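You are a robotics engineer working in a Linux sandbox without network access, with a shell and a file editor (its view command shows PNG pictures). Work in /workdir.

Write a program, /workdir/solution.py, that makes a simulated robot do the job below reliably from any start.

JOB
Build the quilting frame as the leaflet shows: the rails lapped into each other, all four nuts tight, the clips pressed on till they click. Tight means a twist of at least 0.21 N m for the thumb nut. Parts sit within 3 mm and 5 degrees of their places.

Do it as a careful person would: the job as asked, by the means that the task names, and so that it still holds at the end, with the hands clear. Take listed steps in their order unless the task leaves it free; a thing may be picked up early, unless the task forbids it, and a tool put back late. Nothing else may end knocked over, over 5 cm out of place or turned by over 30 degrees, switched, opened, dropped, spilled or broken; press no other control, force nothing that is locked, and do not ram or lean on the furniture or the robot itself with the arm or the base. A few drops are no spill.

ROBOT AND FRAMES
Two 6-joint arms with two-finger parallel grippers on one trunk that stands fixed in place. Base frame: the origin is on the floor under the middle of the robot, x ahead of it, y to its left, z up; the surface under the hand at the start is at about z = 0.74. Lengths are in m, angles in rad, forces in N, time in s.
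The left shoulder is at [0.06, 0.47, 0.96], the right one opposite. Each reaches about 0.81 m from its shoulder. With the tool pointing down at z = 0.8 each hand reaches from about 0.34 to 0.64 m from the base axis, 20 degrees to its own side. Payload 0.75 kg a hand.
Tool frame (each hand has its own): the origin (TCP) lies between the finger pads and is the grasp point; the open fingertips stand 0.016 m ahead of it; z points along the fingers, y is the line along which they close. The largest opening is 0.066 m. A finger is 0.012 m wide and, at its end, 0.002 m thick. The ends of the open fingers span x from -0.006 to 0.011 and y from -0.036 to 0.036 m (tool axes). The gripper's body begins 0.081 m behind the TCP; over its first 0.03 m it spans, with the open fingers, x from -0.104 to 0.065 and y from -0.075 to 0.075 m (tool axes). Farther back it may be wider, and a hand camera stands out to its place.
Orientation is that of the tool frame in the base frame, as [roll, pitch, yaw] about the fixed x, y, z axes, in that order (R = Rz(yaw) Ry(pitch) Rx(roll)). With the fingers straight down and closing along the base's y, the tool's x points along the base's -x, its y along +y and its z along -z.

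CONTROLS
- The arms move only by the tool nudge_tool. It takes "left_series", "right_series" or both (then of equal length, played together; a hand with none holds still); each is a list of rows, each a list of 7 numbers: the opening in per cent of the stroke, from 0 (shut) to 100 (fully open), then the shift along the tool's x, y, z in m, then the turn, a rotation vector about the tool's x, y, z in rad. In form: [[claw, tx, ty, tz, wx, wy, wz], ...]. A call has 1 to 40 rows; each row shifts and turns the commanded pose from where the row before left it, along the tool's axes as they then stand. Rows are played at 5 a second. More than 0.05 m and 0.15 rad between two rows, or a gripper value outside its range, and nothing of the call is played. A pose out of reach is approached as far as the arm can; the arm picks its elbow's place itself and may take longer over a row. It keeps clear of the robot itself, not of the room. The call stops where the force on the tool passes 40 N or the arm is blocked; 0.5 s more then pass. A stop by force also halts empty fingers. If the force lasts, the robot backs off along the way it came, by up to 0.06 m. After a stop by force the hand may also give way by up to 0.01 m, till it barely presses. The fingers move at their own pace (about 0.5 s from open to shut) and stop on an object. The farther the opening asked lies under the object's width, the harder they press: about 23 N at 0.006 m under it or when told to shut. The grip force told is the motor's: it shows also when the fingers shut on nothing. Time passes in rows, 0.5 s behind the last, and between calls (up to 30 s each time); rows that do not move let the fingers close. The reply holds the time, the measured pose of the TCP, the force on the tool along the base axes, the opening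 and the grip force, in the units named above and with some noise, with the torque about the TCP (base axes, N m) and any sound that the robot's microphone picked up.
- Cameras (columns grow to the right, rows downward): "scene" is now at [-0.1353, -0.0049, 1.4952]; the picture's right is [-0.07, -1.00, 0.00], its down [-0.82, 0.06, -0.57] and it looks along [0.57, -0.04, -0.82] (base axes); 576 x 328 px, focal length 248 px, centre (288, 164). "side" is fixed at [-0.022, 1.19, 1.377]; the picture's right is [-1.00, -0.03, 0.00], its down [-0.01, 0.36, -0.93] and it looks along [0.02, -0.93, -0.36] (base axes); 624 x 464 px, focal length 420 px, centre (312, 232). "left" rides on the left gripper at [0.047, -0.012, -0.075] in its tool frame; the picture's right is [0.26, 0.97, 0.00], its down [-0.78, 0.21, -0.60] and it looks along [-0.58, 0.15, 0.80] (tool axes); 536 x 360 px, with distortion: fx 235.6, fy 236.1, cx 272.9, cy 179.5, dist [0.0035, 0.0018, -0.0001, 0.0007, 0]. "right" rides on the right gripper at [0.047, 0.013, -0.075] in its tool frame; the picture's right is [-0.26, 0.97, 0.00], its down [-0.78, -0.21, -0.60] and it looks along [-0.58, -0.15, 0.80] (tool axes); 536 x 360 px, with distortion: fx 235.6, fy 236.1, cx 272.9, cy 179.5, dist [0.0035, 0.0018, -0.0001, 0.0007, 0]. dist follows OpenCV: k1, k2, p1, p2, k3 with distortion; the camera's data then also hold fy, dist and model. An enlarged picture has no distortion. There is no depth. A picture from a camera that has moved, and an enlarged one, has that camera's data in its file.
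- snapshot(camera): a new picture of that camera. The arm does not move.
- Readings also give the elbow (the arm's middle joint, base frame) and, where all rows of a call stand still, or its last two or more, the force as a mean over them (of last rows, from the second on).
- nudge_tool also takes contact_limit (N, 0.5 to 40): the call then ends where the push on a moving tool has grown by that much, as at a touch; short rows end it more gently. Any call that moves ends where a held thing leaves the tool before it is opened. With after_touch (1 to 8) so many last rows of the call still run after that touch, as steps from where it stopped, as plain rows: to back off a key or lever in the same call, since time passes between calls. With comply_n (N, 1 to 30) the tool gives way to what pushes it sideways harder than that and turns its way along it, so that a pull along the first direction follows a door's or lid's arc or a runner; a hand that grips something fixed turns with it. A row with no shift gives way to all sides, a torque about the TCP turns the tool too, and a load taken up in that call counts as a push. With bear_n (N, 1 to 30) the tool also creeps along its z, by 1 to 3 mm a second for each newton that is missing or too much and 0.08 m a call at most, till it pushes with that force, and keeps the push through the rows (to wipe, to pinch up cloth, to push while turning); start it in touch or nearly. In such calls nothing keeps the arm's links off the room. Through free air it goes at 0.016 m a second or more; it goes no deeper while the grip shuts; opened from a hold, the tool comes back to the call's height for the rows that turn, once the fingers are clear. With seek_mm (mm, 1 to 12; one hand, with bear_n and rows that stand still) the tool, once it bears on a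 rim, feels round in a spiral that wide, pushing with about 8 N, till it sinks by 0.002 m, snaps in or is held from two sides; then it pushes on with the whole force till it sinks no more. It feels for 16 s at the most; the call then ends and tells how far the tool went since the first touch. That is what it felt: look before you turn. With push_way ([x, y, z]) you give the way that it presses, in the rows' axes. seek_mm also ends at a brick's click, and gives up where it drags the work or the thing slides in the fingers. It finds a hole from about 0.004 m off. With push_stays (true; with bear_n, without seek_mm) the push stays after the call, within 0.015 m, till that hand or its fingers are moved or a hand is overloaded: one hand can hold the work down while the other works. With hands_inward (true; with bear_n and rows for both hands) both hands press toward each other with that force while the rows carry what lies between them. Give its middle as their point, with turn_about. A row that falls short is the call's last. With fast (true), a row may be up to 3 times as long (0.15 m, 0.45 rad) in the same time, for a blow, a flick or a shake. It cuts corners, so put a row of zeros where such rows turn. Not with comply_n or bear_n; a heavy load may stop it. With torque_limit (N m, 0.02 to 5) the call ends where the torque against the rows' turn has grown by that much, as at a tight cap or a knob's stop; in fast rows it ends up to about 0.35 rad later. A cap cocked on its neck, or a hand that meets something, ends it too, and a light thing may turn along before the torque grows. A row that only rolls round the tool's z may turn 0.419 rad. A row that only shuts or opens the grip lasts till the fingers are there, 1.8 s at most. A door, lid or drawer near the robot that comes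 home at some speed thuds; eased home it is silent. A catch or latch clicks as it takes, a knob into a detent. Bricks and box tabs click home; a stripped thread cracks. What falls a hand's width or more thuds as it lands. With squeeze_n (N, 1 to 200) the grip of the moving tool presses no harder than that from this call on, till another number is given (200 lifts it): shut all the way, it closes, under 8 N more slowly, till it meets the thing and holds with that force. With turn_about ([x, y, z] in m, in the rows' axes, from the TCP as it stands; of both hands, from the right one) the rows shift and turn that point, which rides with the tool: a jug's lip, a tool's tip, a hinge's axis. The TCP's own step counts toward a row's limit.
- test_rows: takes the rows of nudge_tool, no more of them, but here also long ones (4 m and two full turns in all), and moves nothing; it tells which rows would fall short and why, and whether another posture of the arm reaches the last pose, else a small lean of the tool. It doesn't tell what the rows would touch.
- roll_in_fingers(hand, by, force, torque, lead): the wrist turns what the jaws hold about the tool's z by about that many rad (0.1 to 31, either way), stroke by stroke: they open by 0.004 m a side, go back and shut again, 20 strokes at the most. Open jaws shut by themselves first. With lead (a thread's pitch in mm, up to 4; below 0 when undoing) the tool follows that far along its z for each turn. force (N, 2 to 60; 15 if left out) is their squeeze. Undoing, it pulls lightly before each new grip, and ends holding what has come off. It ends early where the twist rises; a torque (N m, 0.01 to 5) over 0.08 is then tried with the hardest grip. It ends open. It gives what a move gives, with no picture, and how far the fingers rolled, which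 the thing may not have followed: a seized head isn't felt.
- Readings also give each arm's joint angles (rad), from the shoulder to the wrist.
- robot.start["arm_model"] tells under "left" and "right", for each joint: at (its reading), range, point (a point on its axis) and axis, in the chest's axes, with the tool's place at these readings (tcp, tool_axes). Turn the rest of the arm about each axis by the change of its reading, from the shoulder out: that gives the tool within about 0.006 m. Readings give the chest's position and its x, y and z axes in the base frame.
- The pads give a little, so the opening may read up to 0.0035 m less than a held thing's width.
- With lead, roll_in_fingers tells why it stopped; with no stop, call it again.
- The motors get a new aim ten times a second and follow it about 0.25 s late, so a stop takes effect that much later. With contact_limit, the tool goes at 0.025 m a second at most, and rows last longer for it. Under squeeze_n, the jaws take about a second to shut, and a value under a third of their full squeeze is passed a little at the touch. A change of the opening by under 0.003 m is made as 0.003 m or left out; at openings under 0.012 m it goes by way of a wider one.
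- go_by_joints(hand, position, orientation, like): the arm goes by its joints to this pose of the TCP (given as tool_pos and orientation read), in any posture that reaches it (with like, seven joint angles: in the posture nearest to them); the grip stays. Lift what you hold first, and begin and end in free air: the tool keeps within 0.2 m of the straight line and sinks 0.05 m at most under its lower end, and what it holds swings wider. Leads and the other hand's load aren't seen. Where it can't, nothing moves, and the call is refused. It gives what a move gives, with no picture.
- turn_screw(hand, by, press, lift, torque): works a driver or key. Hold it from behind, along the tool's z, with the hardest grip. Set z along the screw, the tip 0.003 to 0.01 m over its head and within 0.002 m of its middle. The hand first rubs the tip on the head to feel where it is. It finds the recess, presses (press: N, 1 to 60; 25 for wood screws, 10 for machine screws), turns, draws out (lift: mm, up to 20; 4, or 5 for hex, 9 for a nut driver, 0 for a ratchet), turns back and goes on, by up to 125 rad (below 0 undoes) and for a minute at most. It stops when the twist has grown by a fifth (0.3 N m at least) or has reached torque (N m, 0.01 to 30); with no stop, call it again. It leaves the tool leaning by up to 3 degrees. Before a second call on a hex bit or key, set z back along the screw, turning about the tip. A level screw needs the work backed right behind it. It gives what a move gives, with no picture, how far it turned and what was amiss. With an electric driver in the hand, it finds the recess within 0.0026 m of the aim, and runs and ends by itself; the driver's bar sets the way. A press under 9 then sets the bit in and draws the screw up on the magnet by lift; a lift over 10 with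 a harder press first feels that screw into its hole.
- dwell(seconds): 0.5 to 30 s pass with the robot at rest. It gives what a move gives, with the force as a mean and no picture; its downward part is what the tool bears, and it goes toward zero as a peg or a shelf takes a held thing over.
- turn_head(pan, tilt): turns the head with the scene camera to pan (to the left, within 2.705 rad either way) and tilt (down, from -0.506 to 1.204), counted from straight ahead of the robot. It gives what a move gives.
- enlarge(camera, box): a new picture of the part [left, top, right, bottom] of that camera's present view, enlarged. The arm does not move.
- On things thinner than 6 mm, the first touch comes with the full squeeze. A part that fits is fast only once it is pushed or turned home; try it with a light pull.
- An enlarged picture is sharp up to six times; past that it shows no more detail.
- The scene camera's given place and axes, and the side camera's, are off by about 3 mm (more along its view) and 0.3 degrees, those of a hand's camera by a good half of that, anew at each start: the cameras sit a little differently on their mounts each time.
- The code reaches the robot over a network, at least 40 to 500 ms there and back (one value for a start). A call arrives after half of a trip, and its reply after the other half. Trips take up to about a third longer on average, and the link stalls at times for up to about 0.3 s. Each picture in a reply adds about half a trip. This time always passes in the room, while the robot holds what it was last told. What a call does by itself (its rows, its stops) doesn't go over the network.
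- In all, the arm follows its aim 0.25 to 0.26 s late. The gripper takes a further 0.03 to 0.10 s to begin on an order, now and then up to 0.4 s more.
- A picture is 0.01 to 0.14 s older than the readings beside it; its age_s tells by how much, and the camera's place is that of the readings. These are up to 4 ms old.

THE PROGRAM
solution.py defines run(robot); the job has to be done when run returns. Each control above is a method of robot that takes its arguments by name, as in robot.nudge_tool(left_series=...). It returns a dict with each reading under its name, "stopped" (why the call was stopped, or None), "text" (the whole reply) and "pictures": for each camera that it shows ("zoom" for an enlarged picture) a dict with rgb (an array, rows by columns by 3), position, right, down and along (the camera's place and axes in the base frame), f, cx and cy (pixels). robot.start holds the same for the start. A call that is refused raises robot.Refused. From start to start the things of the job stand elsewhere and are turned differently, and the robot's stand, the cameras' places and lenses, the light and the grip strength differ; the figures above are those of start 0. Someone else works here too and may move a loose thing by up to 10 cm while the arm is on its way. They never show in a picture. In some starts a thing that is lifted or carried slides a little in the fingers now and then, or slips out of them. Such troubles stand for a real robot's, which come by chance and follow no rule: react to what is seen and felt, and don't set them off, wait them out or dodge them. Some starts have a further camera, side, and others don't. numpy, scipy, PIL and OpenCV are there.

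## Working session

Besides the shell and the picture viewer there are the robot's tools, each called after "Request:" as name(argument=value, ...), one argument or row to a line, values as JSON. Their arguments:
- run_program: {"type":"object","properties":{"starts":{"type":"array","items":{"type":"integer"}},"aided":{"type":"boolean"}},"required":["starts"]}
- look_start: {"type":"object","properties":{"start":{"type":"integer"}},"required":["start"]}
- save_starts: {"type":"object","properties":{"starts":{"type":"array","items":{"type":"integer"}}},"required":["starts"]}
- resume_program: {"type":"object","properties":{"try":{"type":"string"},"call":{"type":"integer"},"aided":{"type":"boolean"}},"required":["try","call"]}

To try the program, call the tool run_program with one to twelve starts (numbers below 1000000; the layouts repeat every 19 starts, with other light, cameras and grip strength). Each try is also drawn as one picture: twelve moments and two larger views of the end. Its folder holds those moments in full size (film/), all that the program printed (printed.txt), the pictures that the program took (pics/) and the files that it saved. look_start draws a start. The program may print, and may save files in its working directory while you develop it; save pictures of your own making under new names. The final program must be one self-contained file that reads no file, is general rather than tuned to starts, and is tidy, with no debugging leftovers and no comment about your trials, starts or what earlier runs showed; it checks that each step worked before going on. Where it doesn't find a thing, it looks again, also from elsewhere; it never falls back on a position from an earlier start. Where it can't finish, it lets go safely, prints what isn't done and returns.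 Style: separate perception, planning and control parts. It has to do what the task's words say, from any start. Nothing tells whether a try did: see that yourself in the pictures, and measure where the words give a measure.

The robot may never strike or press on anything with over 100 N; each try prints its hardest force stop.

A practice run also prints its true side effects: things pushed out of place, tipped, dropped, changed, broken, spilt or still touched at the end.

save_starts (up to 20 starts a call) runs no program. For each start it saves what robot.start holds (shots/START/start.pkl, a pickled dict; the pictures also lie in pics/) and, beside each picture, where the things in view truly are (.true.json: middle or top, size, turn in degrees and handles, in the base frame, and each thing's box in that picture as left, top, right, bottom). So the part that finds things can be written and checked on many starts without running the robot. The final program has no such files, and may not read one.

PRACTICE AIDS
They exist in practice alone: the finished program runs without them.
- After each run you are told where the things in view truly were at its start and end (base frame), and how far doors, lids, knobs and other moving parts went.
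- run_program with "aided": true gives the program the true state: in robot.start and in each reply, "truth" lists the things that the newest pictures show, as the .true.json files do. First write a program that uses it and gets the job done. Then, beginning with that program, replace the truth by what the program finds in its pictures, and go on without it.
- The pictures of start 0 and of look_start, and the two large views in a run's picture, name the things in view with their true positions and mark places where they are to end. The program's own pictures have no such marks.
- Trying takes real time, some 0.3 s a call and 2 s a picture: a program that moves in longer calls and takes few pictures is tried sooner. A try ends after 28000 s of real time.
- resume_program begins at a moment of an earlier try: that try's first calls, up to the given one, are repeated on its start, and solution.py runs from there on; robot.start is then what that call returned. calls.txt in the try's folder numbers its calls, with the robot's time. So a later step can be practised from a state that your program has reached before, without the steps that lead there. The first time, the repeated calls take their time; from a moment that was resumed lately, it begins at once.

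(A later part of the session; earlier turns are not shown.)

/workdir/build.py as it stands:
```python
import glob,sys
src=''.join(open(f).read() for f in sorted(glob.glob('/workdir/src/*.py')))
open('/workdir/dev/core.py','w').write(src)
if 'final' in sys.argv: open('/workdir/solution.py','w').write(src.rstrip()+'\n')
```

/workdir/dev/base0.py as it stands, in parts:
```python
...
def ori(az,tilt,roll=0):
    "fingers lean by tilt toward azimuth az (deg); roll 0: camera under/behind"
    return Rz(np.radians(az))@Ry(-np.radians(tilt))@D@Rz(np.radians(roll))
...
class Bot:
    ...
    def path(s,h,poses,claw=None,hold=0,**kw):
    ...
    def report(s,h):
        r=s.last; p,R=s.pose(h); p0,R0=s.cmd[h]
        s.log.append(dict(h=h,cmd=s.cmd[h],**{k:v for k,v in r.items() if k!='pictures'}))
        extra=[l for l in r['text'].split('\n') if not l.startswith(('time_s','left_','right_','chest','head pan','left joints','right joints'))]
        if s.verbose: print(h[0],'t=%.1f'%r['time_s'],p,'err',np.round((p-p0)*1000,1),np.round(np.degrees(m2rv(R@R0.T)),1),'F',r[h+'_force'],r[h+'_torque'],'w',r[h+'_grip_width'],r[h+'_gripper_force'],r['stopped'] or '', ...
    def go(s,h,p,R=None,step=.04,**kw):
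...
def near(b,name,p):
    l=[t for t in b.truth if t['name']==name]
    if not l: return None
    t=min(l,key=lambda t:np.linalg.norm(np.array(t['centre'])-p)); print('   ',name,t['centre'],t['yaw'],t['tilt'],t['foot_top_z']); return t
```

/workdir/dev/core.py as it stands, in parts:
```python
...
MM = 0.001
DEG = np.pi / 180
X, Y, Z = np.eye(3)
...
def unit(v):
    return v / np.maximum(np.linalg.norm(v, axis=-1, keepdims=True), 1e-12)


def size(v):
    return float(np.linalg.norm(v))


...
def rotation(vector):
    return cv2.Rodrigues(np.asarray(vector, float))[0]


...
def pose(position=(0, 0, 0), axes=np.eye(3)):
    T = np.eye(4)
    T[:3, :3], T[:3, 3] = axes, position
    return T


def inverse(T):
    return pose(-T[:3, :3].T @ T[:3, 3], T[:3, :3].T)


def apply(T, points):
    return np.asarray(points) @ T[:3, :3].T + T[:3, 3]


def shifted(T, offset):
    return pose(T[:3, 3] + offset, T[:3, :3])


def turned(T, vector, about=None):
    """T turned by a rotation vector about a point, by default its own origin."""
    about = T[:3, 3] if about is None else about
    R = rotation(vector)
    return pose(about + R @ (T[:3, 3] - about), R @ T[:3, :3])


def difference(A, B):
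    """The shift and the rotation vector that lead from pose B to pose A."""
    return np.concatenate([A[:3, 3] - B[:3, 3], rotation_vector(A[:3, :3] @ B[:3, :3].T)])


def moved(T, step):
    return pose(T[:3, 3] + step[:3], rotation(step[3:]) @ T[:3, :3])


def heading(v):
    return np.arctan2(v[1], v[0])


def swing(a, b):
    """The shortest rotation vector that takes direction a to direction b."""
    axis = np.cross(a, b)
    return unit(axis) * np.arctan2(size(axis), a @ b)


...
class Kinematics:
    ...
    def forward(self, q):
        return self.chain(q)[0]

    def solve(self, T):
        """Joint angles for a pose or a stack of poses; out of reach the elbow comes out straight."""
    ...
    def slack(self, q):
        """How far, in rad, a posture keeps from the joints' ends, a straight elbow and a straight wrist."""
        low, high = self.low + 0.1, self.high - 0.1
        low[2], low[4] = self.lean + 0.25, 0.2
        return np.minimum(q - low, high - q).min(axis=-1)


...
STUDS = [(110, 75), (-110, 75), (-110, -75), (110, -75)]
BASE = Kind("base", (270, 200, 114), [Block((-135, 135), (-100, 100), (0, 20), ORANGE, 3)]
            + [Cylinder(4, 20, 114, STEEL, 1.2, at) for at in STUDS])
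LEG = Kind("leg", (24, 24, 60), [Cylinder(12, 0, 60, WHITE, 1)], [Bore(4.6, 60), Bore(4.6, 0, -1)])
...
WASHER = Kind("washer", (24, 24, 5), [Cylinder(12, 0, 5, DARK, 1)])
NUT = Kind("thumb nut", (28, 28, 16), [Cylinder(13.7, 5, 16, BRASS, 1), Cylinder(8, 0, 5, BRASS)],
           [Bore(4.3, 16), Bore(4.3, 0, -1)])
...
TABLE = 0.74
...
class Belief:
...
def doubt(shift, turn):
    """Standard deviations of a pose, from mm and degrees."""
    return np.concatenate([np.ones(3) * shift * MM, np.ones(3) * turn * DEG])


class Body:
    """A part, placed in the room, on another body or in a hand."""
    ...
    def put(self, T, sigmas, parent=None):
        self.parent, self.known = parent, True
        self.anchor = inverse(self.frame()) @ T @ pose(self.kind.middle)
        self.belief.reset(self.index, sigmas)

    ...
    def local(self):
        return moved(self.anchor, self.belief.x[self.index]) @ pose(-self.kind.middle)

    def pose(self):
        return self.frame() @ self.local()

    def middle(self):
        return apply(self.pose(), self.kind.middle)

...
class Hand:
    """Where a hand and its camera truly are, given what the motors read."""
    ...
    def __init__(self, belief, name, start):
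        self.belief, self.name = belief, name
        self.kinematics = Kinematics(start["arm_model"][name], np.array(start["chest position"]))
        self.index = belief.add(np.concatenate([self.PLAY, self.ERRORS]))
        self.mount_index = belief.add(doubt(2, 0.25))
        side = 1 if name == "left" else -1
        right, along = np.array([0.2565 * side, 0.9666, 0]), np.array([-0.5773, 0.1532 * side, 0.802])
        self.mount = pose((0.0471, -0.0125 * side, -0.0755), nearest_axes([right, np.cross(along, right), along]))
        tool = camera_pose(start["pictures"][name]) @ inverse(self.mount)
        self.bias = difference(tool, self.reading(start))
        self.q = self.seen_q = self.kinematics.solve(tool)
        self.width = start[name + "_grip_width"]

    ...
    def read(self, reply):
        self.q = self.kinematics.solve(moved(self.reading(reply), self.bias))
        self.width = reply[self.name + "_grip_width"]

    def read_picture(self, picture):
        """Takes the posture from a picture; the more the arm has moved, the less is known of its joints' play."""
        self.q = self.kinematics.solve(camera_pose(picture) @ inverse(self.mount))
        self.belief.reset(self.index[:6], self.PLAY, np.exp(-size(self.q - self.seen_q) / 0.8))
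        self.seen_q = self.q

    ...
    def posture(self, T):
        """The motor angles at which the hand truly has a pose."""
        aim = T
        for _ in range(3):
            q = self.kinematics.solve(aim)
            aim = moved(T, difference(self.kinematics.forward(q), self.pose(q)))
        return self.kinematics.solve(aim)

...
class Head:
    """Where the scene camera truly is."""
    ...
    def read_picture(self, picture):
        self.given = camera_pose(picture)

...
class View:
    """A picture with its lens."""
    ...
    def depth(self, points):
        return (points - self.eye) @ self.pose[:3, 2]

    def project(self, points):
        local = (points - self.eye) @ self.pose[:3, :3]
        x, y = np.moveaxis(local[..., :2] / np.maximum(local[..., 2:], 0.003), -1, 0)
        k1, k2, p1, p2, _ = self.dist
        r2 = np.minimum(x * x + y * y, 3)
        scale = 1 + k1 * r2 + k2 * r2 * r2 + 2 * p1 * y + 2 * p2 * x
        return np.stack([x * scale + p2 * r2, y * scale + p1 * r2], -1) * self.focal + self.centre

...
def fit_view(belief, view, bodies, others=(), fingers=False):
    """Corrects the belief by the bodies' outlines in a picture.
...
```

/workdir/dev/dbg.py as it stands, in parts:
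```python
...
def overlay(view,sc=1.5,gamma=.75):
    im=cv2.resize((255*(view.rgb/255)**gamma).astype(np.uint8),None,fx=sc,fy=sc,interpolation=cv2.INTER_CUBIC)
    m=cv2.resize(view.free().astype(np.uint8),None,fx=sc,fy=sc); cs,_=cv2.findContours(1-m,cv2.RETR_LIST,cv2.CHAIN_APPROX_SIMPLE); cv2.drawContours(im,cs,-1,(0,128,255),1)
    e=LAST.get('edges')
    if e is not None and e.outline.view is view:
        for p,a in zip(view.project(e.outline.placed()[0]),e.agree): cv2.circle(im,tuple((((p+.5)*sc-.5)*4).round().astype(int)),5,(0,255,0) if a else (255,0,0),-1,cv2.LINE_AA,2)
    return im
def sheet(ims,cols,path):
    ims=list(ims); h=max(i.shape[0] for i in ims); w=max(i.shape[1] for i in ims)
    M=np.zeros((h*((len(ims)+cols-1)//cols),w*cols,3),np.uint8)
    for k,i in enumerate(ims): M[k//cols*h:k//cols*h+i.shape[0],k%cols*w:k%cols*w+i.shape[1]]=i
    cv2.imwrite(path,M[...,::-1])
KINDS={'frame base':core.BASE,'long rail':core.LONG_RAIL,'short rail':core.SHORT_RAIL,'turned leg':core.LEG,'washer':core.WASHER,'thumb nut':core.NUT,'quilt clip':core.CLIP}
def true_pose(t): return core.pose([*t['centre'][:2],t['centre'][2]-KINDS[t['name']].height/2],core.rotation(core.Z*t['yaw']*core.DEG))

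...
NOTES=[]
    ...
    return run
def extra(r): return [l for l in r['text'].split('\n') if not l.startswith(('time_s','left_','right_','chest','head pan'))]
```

```bash
cd /workdir && cat > src/60_arm.py <<'E'


# ======================================================================================
# Control
# ======================================================================================

class Arm:
    """Moves one hand, making up for the sag and the friction of its joints."""

    STROKE = 0.066

    def __init__(self, robot, hand):
        self.robot, self.hand, self.name, self.kinematics = robot, hand, hand.name, hand.kinematics
        self.aim, self.lead, self.trim = hand.q, np.zeros(6), np.zeros(6)
        self.command, self.opening, self.reply = self.kinematics.forward(hand.q), self.STROKE, robot.start

    def call(self, tool, **arguments):
        self.reply = getattr(self.robot, tool)(**arguments)
        self.hand.read(self.reply)
        return self.reply

    def lag(self, q):
        """By how much the command has to lead a posture, given which way each joint moved last."""
        weight = 0.03 * size((self.kinematics.forward(q)[:3, 3] - self.kinematics.shoulder)[:2])
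        friction = np.array([0.0025, min(weight, 0.017), 0.006, 0.002, 0.002, 0.002])
        return np.array([0, 0.002 - weight, -0.013, 0, 0, 0]) + self.lead * friction + self.trim

    def restart(self):
        """Gives the robot an absolute pose, so that the commanded one is known again."""
        q, self.trim = self.hand.q, np.zeros(6)
        self.aim, self.command = q, self.kinematics.forward(q + self.lag(q))
        self.call("go_by_joints", hand=self.name, position=self.command[:3, 3].tolist(),
                  orientation=Rotation.from_matrix(self.command[:3, :3]).as_euler("xyz").tolist(),
                  like=list(self.reply[self.name + "_joint angles"]))

    def play(self, poses, **options):
        """Commands these poses row by row; tells whether all were played."""
        rows = []
        for T in poses:
            step, start = difference(T, self.command), self.command
            count = 1 + int(max(size(step[:3]) / 0.048, size(step[3:]) / 0.145))
            for k in range(count):
                between = moved(start, step * (k + 1) / count)
                rows.append([100 * self.opening / self.STROKE, *difference(inverse(self.command) @ between, pose()).tolist()])
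                self.command = between
        for k in range(0, len(rows), 40):
            if self.call("nudge_tool", **{self.name + "_series": rows[k:k + 40]}, **options)["stopped"]:
                self.aim, self.command = self.hand.q, self.kinematics.forward(self.hand.q)
                return False
        return True

    def follow(self, postures, **options):
        poses = []
        for q in postures:
            lead, self.lead = self.lead, np.clip(self.lead + (q - self.aim) / 0.001, -1, 1)
            if not poses and np.abs(self.lead - lead)[1:3].max() > 1:
                poses.append(self.kinematics.forward(self.aim + self.lag(self.aim)))
            poses.append(self.kinematics.forward(q + self.lag(q)))
            self.aim = q
        return self.play(poses, **options)

    def line(self, T, step=0.02, **options):
        """Takes the tool straight to a true pose."""
        start = self.kinematics.forward(self.aim)
        way = difference(self.kinematics.forward(self.hand.posture(T)), start)
        count = 1 + int(max(size(way[:3]) / step, size(way[3:]) / 0.12))
        return self.follow([self.kinematics.solve(moved(start, way * (k + 1) / count)) for k in range(count)], **options)

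    def settle(self, T, point, tolerance, tries=8):
        """Brings a point of the tool to where it lies with the tool at T; gives the sideways miss."""
        goal = self.hand.posture(T)
        for k in range(tries + 1):
            miss = apply(T, point) - apply(self.hand.pose(), point)
            if k == tries or size(miss * [1, 1, 0.4]) < tolerance:
                return size(miss[:2])
            self.trim = self.trim + 0.5 * (self.aim - self.hand.q)
            self.aim = self.hand.q
            self.follow([goal])

    def grip(self, opening, **options):
        self.opening = opening
        self.play([self.command] * 2, **options)
        return self.hand.width
E
cat > dev/lab.py <<'E'
"""aided experiments"""
from dbg import *
from core import *
from base0 import ori
class Lab:
    def __init__(s,robot,start):
        s.r=robot; s.B=Belief(); s.H={n:Hand(s.B,n,robot.start) for n in('left','right')}; s.A={n:Arm(robot,s.H[n]) for n in s.H}
        s.head=Head(s.B); s.ims=[]; s.bodies=[]; s.lens={n:robot.start['pictures'][n] for n in('left','right','scene')}
        for n,sg in(('left',1),('right',-1)):
            s.A[n].restart(); s.travel(n,pose((.3,sg*.6,1.05),ori(sg*30,0)))
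        robot.turn_head(pan=-.15,tilt=.85); th={}
        r=robot.snapshot(camera='scene'); s.lens['scene']=r['pictures']['scene']
        for t in r['truth']+s.peek([.45,-.4,.75],.5)['truth']: th[t['name'],tuple(t['centre'])]=t
        for t in th.values():
            b=Body(s.B,KINDS[t['name']]); T=true_pose(t); T[2,3]=t['foot_top_z'][0]; b.put(T,doubt([1,1,.2],[0.05,0.05,.7])); s.bodies.append(b)
        s.base=s.of(BASE)[0]; s.ims=[]
    def of(s,k): return sorted([b for b in s.bodies if b.kind is k and b.parent is None],key=lambda b:-b.middle()[1])
    def studs(s,n='right'): return sorted([np.array([x,y,114])*MM for x,y in STUDS],key=lambda p:size(apply(s.base.pose(),p)-s.H[n].kinematics.shoulder))
    def travel(s,n,T):
        a=s.A[n]; q=a.hand.posture(T); assert a.kinematics.slack(q)>0,q
        k=int(np.abs((q-a.aim)*[1,1,.7,.4,.4,.4]).max()/.05)+2
        if not a.follow([a.aim+(q-a.aim)*i/k for i in range(1,k+1)]): print('travel stopped',a.reply['stopped'])
    def box(s,name,P,span):
        o=s.H.get(name,s.head)
        if o is s.head: o.read_picture(s.lens['scene'])
        v=View(s.lens[name],o); half=v.shape/2*np.clip(span*v.focal[0]/v.depth(np.array(P))/v.shape[1],1/6,1); c=np.clip(v.project(np.array(P)),half,v.shape-half)
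        return [*map(float,c-half),*map(float,c+half)]
    def peek(s,P,span=.1):
        r=s.r.enlarge(camera='scene',box=s.box('scene',P,span)); s.ims.append(r['pictures']['zoom']['rgb']); return r
    def look(s,n,P=None,span=None,only=None,keep=True):
        h=s.H[n]; pic=s.r.snapshot(camera=n)['pictures'][n] if P is None else s.r.enlarge(camera=n,box=s.box(n,P,span))['pictures']['zoom']
        h.read_picture(pic); v=View(pic,h); T0=h.pose(); only=only or s.bodies
        NOTES.append(dict(call=len(s.r.log)-1,hand=n,width=h.width,bodies=[(b.kind.name,b.pose(),b.parent is h) for b in s.bodies]))
        r=fit_view(s.B,v,only,[b for b in s.bodies if b not in only],fingers=True); d=difference(h.pose(),T0); NOTES[-1]['camera']=v.pose; NOTES[-1]['after']=[b.pose() for b in s.bodies]
        if keep: s.ims.append(overlay(v,1)); print('  look',len(s.ims)-1,d[:3]*1000,' '.join('%s%d'%(b.kind.name[:2],min(9,x*10)) for b,x in r.items()))
        return r
    def az(s,n,p): return heading(p-s.H[n].kinematics.shoulder)/DEG
    def say(s,n,tag,T=None):
        a=s.A[n]; r=a.reply; p=a.hand.pose()[:3,3]
        print(tag,'#%d t=%.0f'%(len(s.r.log),r['time_s']),(p-(0 if T is None else T[:3,3]))*1000,'F',r[n+'_force'],r[n+'_torque'],'w',r[n+'_grip_width'],r[n+'_gripper_force'],extra(r) or '')
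    def true(s,b):
        l=[t for t in s.r.truth if KINDS[t['name']] is b.kind]
        if l: t=min(l,key=lambda t:size(t['centre']-b.middle())); print('    true',t['name'],t['centre'],t['yaw'],t['tilt'],t['foot_top_z'],'belief',b.middle()*1000)
    def pick(s,n,b,R,height,ahead,opening=.045,lift=.12,**kw):
        a=s.A[n]; h=a.hand; G=lambda:pose(apply(b.pose(),Z*height)-ahead*R[:,2],R)
        a.opening=.066; s.travel(n,shifted(G(),Z*(.93-G()[2,3]))); s.look(n,keep=False); a.line(shifted(G(),Z*.075)); s.look(n,keep=False)
        a.opening=opening; a.line(shifted(G(),Z*.035)); s.look(n,keep=False); a.settle(shifted(G(),Z*.033),Z*ahead,.001)
        a.line(shifted(G(),Z*.002),.008); a.settle(G(),Z*ahead,.001,3); s.say(n,'at',G()); a.grip(0,**kw); s.say(n,'shut',G())
        b.put(b.pose(),doubt([1,1.5,.7],2),h); a.line(shifted(G(),Z*.03),.006); a.line(shifted(G(),Z*lift)); s.look(n)
        print('    in hand',difference(b.local(),inverse(pose(Z*height-ahead*R[:,2],R))@pose(axes=rotation(Z*heading(b.pose()[:3,0]))))*[1e3,1e3,1e3,57,57,57])
    def over(s,n,b,stud,gap,R=None):
        "tool pose that holds b upright with its underside gap over the stud top"
        h=s.H[n]; T=pose(axes=h.pose()[:3,:3] if R is None else R); T=turned(T,swing((T@b.local())[:3,2],Z))
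        return shifted(T,apply(s.base.pose(),stud)+Z*gap-(T@b.local())[:3,3])
    def hover(s,n,b,stud,R):
        a=s.A[n]; s.travel(n,s.over(n,b,stud,.045,R)); s.look(n)
        back=unit(R[:,0]*[1,1,0])
        a.line(shifted(s.over(n,b,stud,.012,R),back*.03)); s.look(n,keep=False); s.look(n,apply(s.base.pose(),stud)+back*.02,.09)
        a.line(s.over(n,b,stud,.005,R),.008); s.look(n); T=s.over(n,b,stud,.002,R); c=len(s.r.log)
        m=a.settle(T,b.local()[:3,3],.0005); print('  settled %.2f in'%(m*1e3),len(s.r.log)-c); return shifted(T,-Z*.002)
    def save(s,name='v.png',cols=4): sheet(s.ims,cols,name); s.ims=[]
E
python3 build.py && cat > solution.py <<'E'
import sys; sys.path.insert(0,'/workdir/dev')
from lab import *
@harness
def run(robot):
    L=Lab(robot,5); n='right'; a=L.A[n]; stud=L.studs()[0]; P=apply(L.base.pose(),stud)
    for kind,height,ahead,depth in[(LEG,.05,.008,.092),(WASHER,.0025,.012,.028),(NUT,.0105,.012,0)]:
        b=L.of(kind)[0]; print(kind.name)
        L.pick(n,b,ori(L.az(n,b.middle()),0),height,ahead,lift=.15)
        T=L.hover(n,b,stud,ori(L.az(n,P),0)); L.peek(P)
        for z in(.001,.003,.005):
            a.line(shifted(T,-Z*z),.001); L.say(n,'down',T)
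        if depth:
            if a.hand.pose()[2,3]>T[2,3]-.003: print('not in'); break
            a.line(shifted(T,-Z*depth),.006); L.say(n,'seated',T); a.grip(.045); b.put(b.pose(),doubt(2,1),L.base); a.line(shifted(T,Z*.05),.01); L.look(n); L.true(b)
        else:
            for k in range(3):
                a.call('roll_in_fingers',hand=n,by=6.28,lead=1.25); L.say(n,'roll',T); L.peek(P); L.true(b)
    L.save()
E
```

```text
(no output)
```

Request:
run_program(
  starts=[5],
  aided=true,
)

```text
start 5: the program ran to its end; ended at 217 s after 109 calls; force stops 0; side effects: none; picture: runs/015_start5/film.png
truly, at the start (base frame, m): frame base middle [0.421, -0.103, 0.797], turned -81.0 degrees; long rail middle [0.401, 0.117, 0.757], turned 10.0 degrees; short rail middle [0.383, 0.223, 0.757], turned 10.0 degrees; long rail middle [0.392, 0.17, 0.757], turned 10.0 degrees; short rail middle [0.375, 0.277, 0.757], turned 10.0 degrees; turned leg middle [0.543, -0.32, 0.778], turned -73.0 degrees; washer middle [0.362, -0.319, 0.757], turned -90.0 degrees; turned leg middle [0.512, -0.373, 0.778], turned -90.0 degrees; washer middle [0.362, -0.373, 0.757], turned -90.0 degrees; turned leg middle [0.512, -0.427, 0.778], turned -90.0 degrees; washer middle [0.362, -0.427, 0.757], turned -90.0 degrees; turned leg middle [0.544, -0.476, 0.778], turned 60.0 degrees; washer middle [0.362, -0.481, 0.757], turned -90.0 degrees; thumb nut middle [0.487, -0.311, 0.756], turned -105.0 degrees; quilt clip middle [0.284, -0.306, 0.756], turned 75.0 degrees; thumb nut middle [0.468, -0.364, 0.756], turned 27.0 degrees
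truly, at the end (base frame, m): frame base middle [0.42, -0.103, 0.797], turned -82.0 degrees; long rail middle [0.401, 0.117, 0.757], turned 10.0 degrees; short rail middle [0.383, 0.223, 0.757], turned 10.0 degrees; long rail middle [0.392, 0.17, 0.757], turned 10.0 degrees; short rail middle [0.375, 0.277, 0.757], turned 10.0 degrees; turned leg middle [0.363, -0.222, 0.79], turned -52.0 degrees; washer middle [0.363, -0.223, 0.822], turned -74.0 degrees; turned leg middle [0.512, -0.373, 0.778], turned -90.0 degrees; washer middle [0.362, -0.373, 0.757], turned -90.0 degrees; turned leg middle [0.512, -0.427, 0.778], turned -90.0 degrees; washer middle [0.362, -0.427, 0.757], turned -90.0 degrees; turned leg middle [0.544, -0.476, 0.778], turned 60.0 degrees; thumb nut middle [0.362, -0.223, 0.852], turned -92.0 degrees; quilt clip middle [0.284, -0.306, 0.756], turned 75.0 degrees; thumb nut middle [0.468, -0.364, 0.756], turned 27.0 degrees; quilt clip middle [0.287, -0.373, 0.756], turned 0.0 degrees
[-0.5056 -0.2293 -2.6807] F [-0.9, 0.3, 1.7] [-0.03, 0.05, 0.02] w 0.0212 33.0 ["right joints allow a turn about the tool's z of: [2.967, -2.967]"]
down #71 t=83 [ 0.014   0.2504 -3.6782] F [0.7, -0.2, 1.5] [-0.07, 0.09, -0.04] w 0.0212 33.3 ["right joints allow a turn about the tool's z of: [2.967, -2.967]"]
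seated #72 t=84 [  0.5421   0.5928 -17.7327] F [-6.8, -5.4, 23.7] [-0.17, 0.21, -0.08] w 0.0214 33.3 ["right joints allow a turn about the tool's z of: [2.967, -2.967]"]
  look 11 [ 0.2089 -0.033  -0.0866] ba9 le9 wa1 le8 le8 th9 th9
    true washer [0.364, -0.223, 0.822] -74.0 0 [0.82, 0.825] belief [ 363.983  -220.3137  838.9385]
thumb nut
at #86 t=101 [-0.5961 -0.5077 -1.0891] F [0.3, 0.7, 1.1] [-0.1, 0.09, -0.01] w 0.0451 0.0 ["right joints allow a turn about the tool's z of: [2.967, -2.967]"]
shut #87 t=102 [-0.4836 -0.2325 -1.8807] F [2.2, 0.6, 6.2] [-0.02, 0.09, 0.03] w 0.0269 33.0 ["right joints allow a turn about the tool's z of: [2.967, -2.967]"]
  look 12 [-0.2108  0.2965 -0.2483] ba9 le9 le9 le8 th9 th8
    in hand [-0.235  -0.0194 -1.5957 -0.8294  1.5361  0.2236]
  look 13 [-0.1824  0.155   0.7113] ba9 le9 wa1 le8 le8 th8 th9
  look 14 [ 0.1556  0.0827 -0.0365] ba9 le9 th8
  look 15 [-0.1374 -0.1134  0.2254] ba9 le9 wa3 le8 le9 th9 th9
  settled 0.17 in 2
down #101 t=115 [0.2163 0.1144 0.3604] F [-1.2, -0.8, 8.2] [-0.13, 0.16, -0.03] w 0.0269 33.4 ["right joints allow a turn about the tool's z of: [2.967, -2.967]"]
down #102 t=116 [ 0.2338 -0.4098 -2.1556] F [-0.1, 0.7, 1.0] [-0.1, 0.06, 0.0] w 0.0269 32.9 ["right joints allow a turn about the tool's z of: [2.967, -2.967]"]
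down #103 t=116 [ 0.1483 -0.0316 -4.4708] F [0.4, 1.3, -3.2] [-0.02, -0.03, 0.05] w 0.0267 32.4 ["right joints allow a turn about the tool's z of: [2.967, -2.967]"]
roll #104 t=145 [-1.0571 -0.5083 -6.5889] F [0.9, 0.6, -0.2] [0.02, -0.05, 0.02] w 0.0416 0.1 ['fingers rolled: 6.283', 'strokes: 4']
    true thumb nut [0.364, -0.223, 0.855] -93.0 0 [0.847, 0.863] belief [ 362.8418 -221.8937  855.6171]
roll #106 t=180 [-2.354  -0.5443 -8.0935] F [0.3, 0.8, -0.9] [-0.02, -0.05, 0.02] w 0.0626 0.2 ['fingers rolled: 6.283', 'strokes: 4']
    true thumb nut [0.363, -0.223, 0.854] -93.0 0 [0.846, 0.862] belief [ 361.5932 -221.8984  854.1168]
roll #108 t=217 [-1.834   0.0369 -8.9907] F [-0.3, -0.8, 0.2] [-0.05, 0.09, -0.02] w 0.0626 0.1 ['fingers rolled: 6.283', 'strokes: 4']
    true thumb nut [0.362, -0.223, 0.852] -92.0 0 [0.844, 0.86] belief [ 362.1316 -221.2825  853.2222]
```

```bash
cd /workdir && sed -i "s/('time_s','left_','right_','chest','head pan'))\]/('time_s','left_','right_','chest','head pan','left joints','right joints'))]/" dev/dbg.py && sed -i 's/^from base0 import ori/from base0 import ori\nnp.set_printoptions(precision=1,suppress=True,linewidth=200)/' dev/lab.py && head -30 runs/015_start5/printed.txt | cut -c1-130
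```

```text
leg
at #17 t=26 [-0.632  -0.5501 -1.0228] F [-4.2, -0.7, 1.3] [-0.01, 0.05, 0.0] w 0.0451 0.1 ["right joints allow a turn about the to
shut #18 t=28 [-0.4319 -0.5512 -1.0226] F [-3.5, -0.3, 1.2] [-0.01, -0.07, 0.01] w 0.0228 33.0 ["right joints allow a turn about t
  look 0 [0.3106 0.1416 0.737 ] ba9 le9 le9 le9 le9 th9
    in hand [-1.2316  0.213  -1.4614 -0.1817 -0.2374 -0.2894]
  look 1 [-0.0619  0.1811 -0.1043] ba9 le9 wa9 le8 le9 le7 th9 th9
  look 2 [ 0.2392  0.0545 -0.2685] ba9 le9 wa9
  look 3 [-0.122   0.252   0.1253] ba9 le9 wa9 le7 le7 th9 th9
  settled 0.39 in 3
down #33 t=43 [0.4897 0.8811 1.006 ] F [-1.1, 0.2, 6.4] [-0.15, 0.15, 0.04] w 0.0228 32.5 ["right joints allow a turn about the to
down #34 t=44 [ 0.1034  0.5639 -1.1005] F [1.1, 0.8, 1.0] [-0.05, 0.03, -0.02] w 0.0228 33.5 ["right joints allow a turn about the
down #35 t=45 [ 0.3198  0.8514 -3.3108] F [0.4, 0.3, 1.8] [-0.07, 0.08, -0.04] w 0.0228 32.6 ["right joints allow a turn about the
seated #36 t=48 [  0.4619   0.7469 -91.552 ] F [-1.0, 1.0, 1.8] [-0.04, 0.14, -0.03] w 0.0228 32.9 ["right joints allow a turn abo
  look 5 [-0.0076 -0.0894 -0.1736] ba9 le9 wa9 le9 le9 le7 th9 th9
    true turned leg [0.365, -0.223, 0.79] -52.0 0 [0.76, 0.82] belief [ 364.0865 -221.5941  791.9478]
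washer
at #48 t=62 [0.2226 0.1816 1.968 ] F [1.6, 0.5, 2.4] [-0.06, 0.12, 0.0] w 0.0449 0.0 ["right joints allow a turn about the tool's 
shut #49 t=63 [0.0666 0.1756 1.7875] F [2.2, 0.5, 5.1] [-0.09, 0.05, 0.02] w 0.0214 33.2 ["right joints allow a turn about the too
  look 6 [0.1441 0.125  0.3259] ba9 le9 wa9 wa9 le8 wa9 le4 wa9 th9 th9
    in hand [-0.2637 -0.2401  1.8426  0.3312 -0.3033  0.2679]
  look 7 [-0.0704 -0.0906  0.5119] ba9 le9 wa9 le8 le9 th9 th9
  look 8 [0.2329 0.0419 0.1368] ba9 le9 wa9 th9
  look 9 [ 0.0919 -0.0098  0.1638] ba9 le9 wa9 le7 le7 th9 th9
  settled 1.31 in 8
down #69 t=81 [-0.1027  0.364  -0.8593] F [-0.2, 0.1, 1.1] [-0.04, 0.01, -0.03] w 0.0212 33.2 ["right joints allow a turn about th
down #70 t=82 [-0.5056 -0.2293 -2.6807] F [-0.9, 0.3, 1.7] [-0.03, 0.05, 0.02] w 0.0212 33.0 ["right joints allow a turn about the
down #71 t=83 [ 0.014   0.2504 -3.6782] F [0.7, -0.2, 1.5] [-0.07, 0.09, -0.04] w 0.0212 33.3 ["right joints allow a turn about th
seated #72 t=84 [  0.5421   0.5928 -17.7327] F [-6.8, -5.4, 23.7] [-0.17, 0.21, -0.08] w 0.0214 33.3 ["right joints allow a turn a
  look 11 [ 0.2089 -0.033  -0.0866] ba9 le9 wa1 le8 le8 th9 th9
    true washer [0.364, -0.223, 0.822] -74.0 0 [0.82, 0.825] belief [ 363.983  -220.3137  838.9385]
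```

View /workdir/runs/015_start5/v.png

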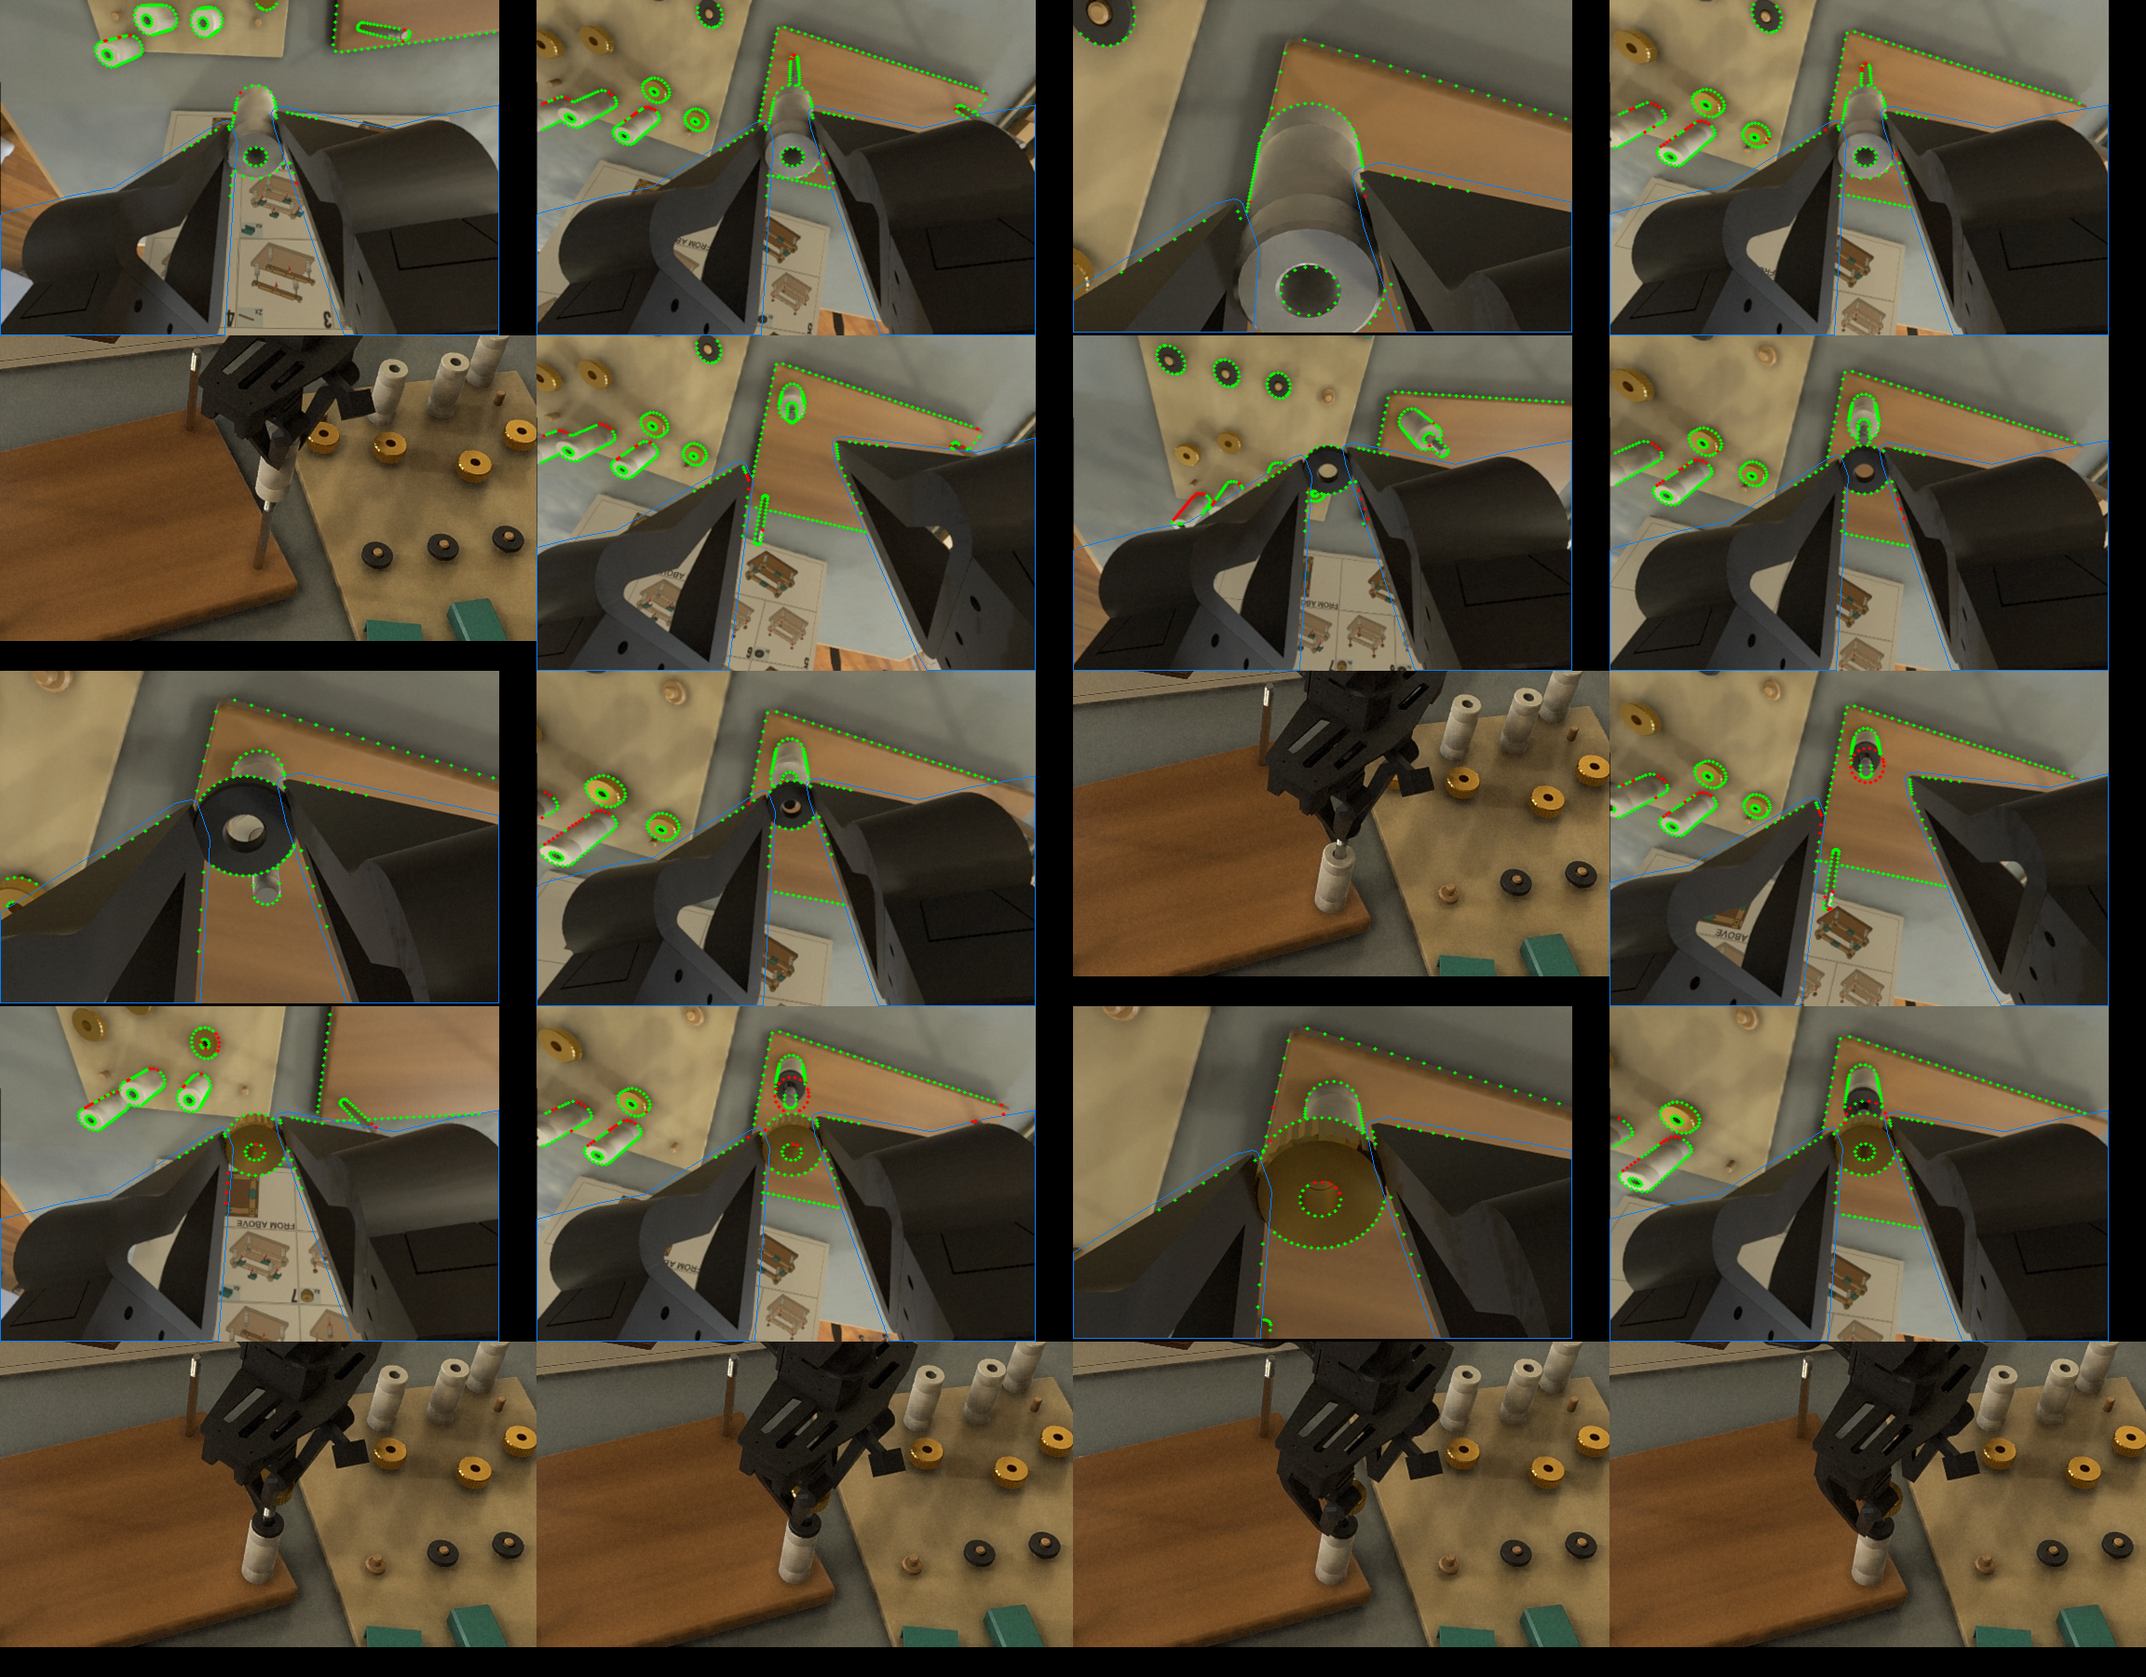

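```bash
cd /workdir
cat > tmp/p.py <<'E'
import sys,pickle; sys.path[:0]=['tools','dev']
from dbg import *
from core import *
ims=[]
for s in range(20):
    st=pickle.load(open(f'shots/{s}/start.pkl','rb')); p=st['pictures']['scene']; print(s,p['position'],p['f'],p['rgb'].shape[:2],'dist' in p,st['pictures']['left']['f'],st['pictures']['left']['rgb'].shape[:2],end=' | ')
    if s in(0,1,2,8,10,15):
        h=Head(Belief()); h.read_picture(p); v=View(p,h)
        for z in(.74,.833):
            xs,ys=np.meshgrid(np.arange(1.1,0,-.004),np.arange(.8,-.8,-.004),indexing='ij')
            im=cv2.remap(v.rgb,v.project(np.stack([xs,ys,0*xs+z],-1)).astype(np.float32),None,cv2.INTER_LINEAR)
            for x in np.arange(.1,1.1,.1): im[int(round((1.1-x)/.004)),::4]=(255,255,0)
            ims.append(im)
sheet(ims,4,'tmp/a.png')
D=pickle.load(open('runs/015_start5/log.pkl','rb')); Z=[r['pictures']['zoom']['rgb'] for n,k,r in D['log'] if n=='enlarge' and k['camera']=='scene']
sheet([cv2.resize(Z[1][0:130,160:260],None,fx=5,fy=5,interpolation=cv2.INTER_CUBIC),cv2.resize(Z[1][130:260,230:330],None,fx=5,fy=5,interpolation=cv2.INTER_CUBIC)],2,'tmp/b.png')
E
python3 tmp/p.py
```

```text
0 [-0.14 -0.    1.5 ] 248.4 (328, 576) False 235.6 (360, 536) | 1 [-0.14 -0.    1.49] 234.3 (328, 576) False 235.6 (360, 536) | 2 [-0.13  0.    1.51] 270.2 (328, 576) False 235.6 (360, 536) | 3 [-0.12 -0.01  1.52] 247.0 (328, 576) False 235.6 (360, 536) | 4 [-0.12  0.01  1.52] 233.6 (328, 576) False 235.6 (360, 536) | 5 [-0.15 -0.01  1.49] 206.9 (328, 576) False 235.6 (360, 536) | 6 [-0.14  0.02  1.5 ] 233.3 (328, 576) False 235.6 (360, 536) | 7 [-0.13  0.01  1.5 ] 219.5 (328, 576) False 235.6 (360, 536) | 8 [-0.12  0.01  1.51] 240.6 (328, 576) False 235.6 (360, 536) | 9 [-0.13  0.01  1.5 ] 215.4 (328,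 576) False 235.6 (360, 536) | 10 [-0.13 -0.02  1.51] 207.4 (328, 576) False 235.6 (360, 536) | 11 [-0.12 -0.02  1.51] 203.2 (328, 576) False 235.6 (360, 536) | 12 [-0.13  0.02  1.51] 228.5 (328, 576) False 235.6 (360, 536) | 13 [-0.13 -0.01  1.51] 221.3 (328, 576) False 235.6 (360, 536) | 14 [-0.13 -0.02  1.51] 271.1 (328, 576) False 235.6 (360, 536) | 15 [-0.14  0.01  1.5 ] 259.2 (328, 576) False 235.6 (360, 536) | 16 [-0.14  0.01  1.49] 237.1 (328, 576) False 235.6 (360, 536) | 17 [-0.13 -0.01  1.51] 197.6 (328, 576) False 235.6 (360, 536) | 18 [-0.13  0.02  1.5 ] 208.4 (328, 576) False 235.6 (360, 536) | 19 [-0.14 -0.02  1.5 ] 272.5 (328, 576) False 235.6 (360, 536) | 
```

View /workdir/tmp/a.png

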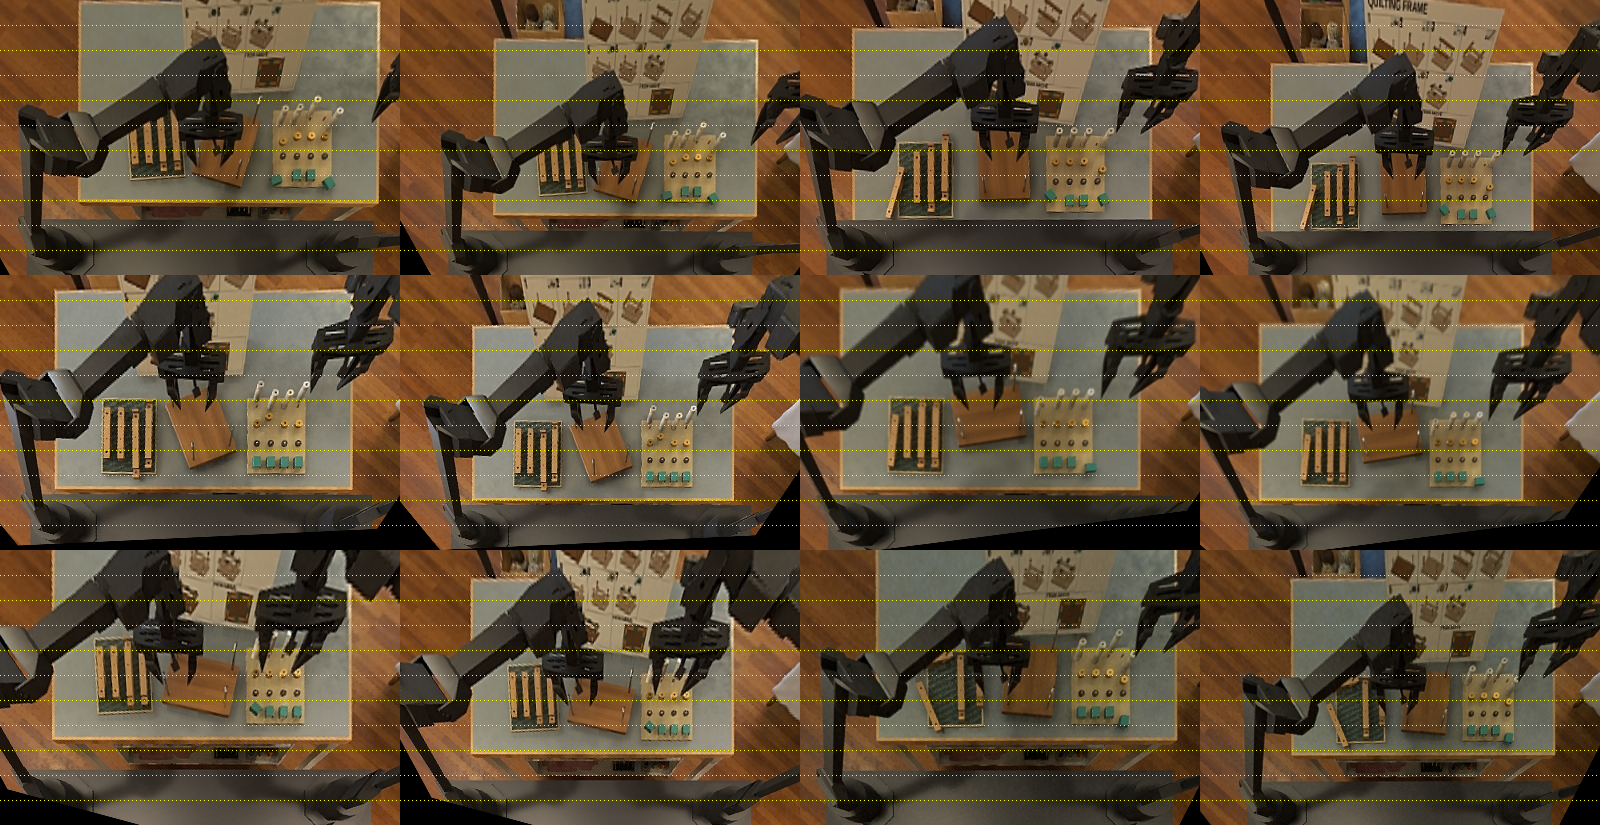

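```bash
cd /workdir
cat > src/40_scene.py <<'E'


class Cameras:
    """Takes pictures of places in the room."""

    def __init__(self, robot, belief):
        self.robot, self.head = robot, Head(belief)
        self.hands = {name: Hand(belief, name, robot.start) for name in ("left", "right")}
        self.lenses = dict(robot.start["pictures"])

    def aim_head(self, point):
        way = np.subtract(point, self.lenses["scene"]["position"])
        self.robot.turn_head(pan=float(heading(way)), tilt=float(np.arctan2(-way[2], size(way[:2]))))
        self.whole(self.head)

    def whole(self, owner):
        picture = self.lenses[owner.name] = self.robot.snapshot(camera=owner.name)["pictures"][owner.name]
        owner.read_picture(picture)
        return View(picture, owner)

    def close_up(self, owner, points, margin):
        """An enlarged picture that holds the points with a margin, in m."""
        lens, points = View(self.lenses[owner.name], owner), np.atleast_2d(points)
        pixels, border = lens.project(points), margin * lens.focal / np.maximum(lens.depth(points), 0.03)[:, None]
        low, high = (pixels - border).min(0).clip(0, lens.shape), (pixels + border).max(0).clip(0, lens.shape)
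        half = lens.shape / 2 * np.clip(((high - low) / lens.shape).max(), 1 / 6, 0.98)
        centre = np.clip((low + high) / 2, half, lens.shape - half)
        picture = self.robot.enlarge(camera=owner.name, box=[*(centre - half).tolist(), *(centre + half).tolist()])
        owner.read_picture(picture["pictures"]["zoom"])
        return View(picture["pictures"]["zoom"], owner)

    def overview(self):
        """Overlapping pictures of all of the table that the arms can reach."""
        rows = [((0.19, 0.5), (-0.72, -0.24, 0.2, 0.66)), ((0.48, 0.86), (-0.72, -0.24, 0.2, 0.66))]
        return [self.close_up(self.head, [(x, y, TABLE) for x in xs for y in pair], 0.02)
                for xs, ys in rows for pair in zip(ys, ys[1:])]
E
python3 build.py && cat > solution.py <<'E'
import sys; sys.path.insert(0,'/workdir/dev')
from lab import *
@harness
def run(robot):
    C=Cameras(robot,Belief())
    for n,sg in(('left',1),('right',-1)):
        a=Arm(robot,C.hands[n]); q=a.hand.posture(pose((.25,sg*.68,1.05),ori(sg*45,0))); a.follow([a.aim+(q-a.aim)*i/25 for i in range(1,26)])
    C.aim_head((.45,-.03,.74)); C.overview()
    robot.enlarge(camera='scene',box=[330,120,440,230])
E
```

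```text
(no output)
```

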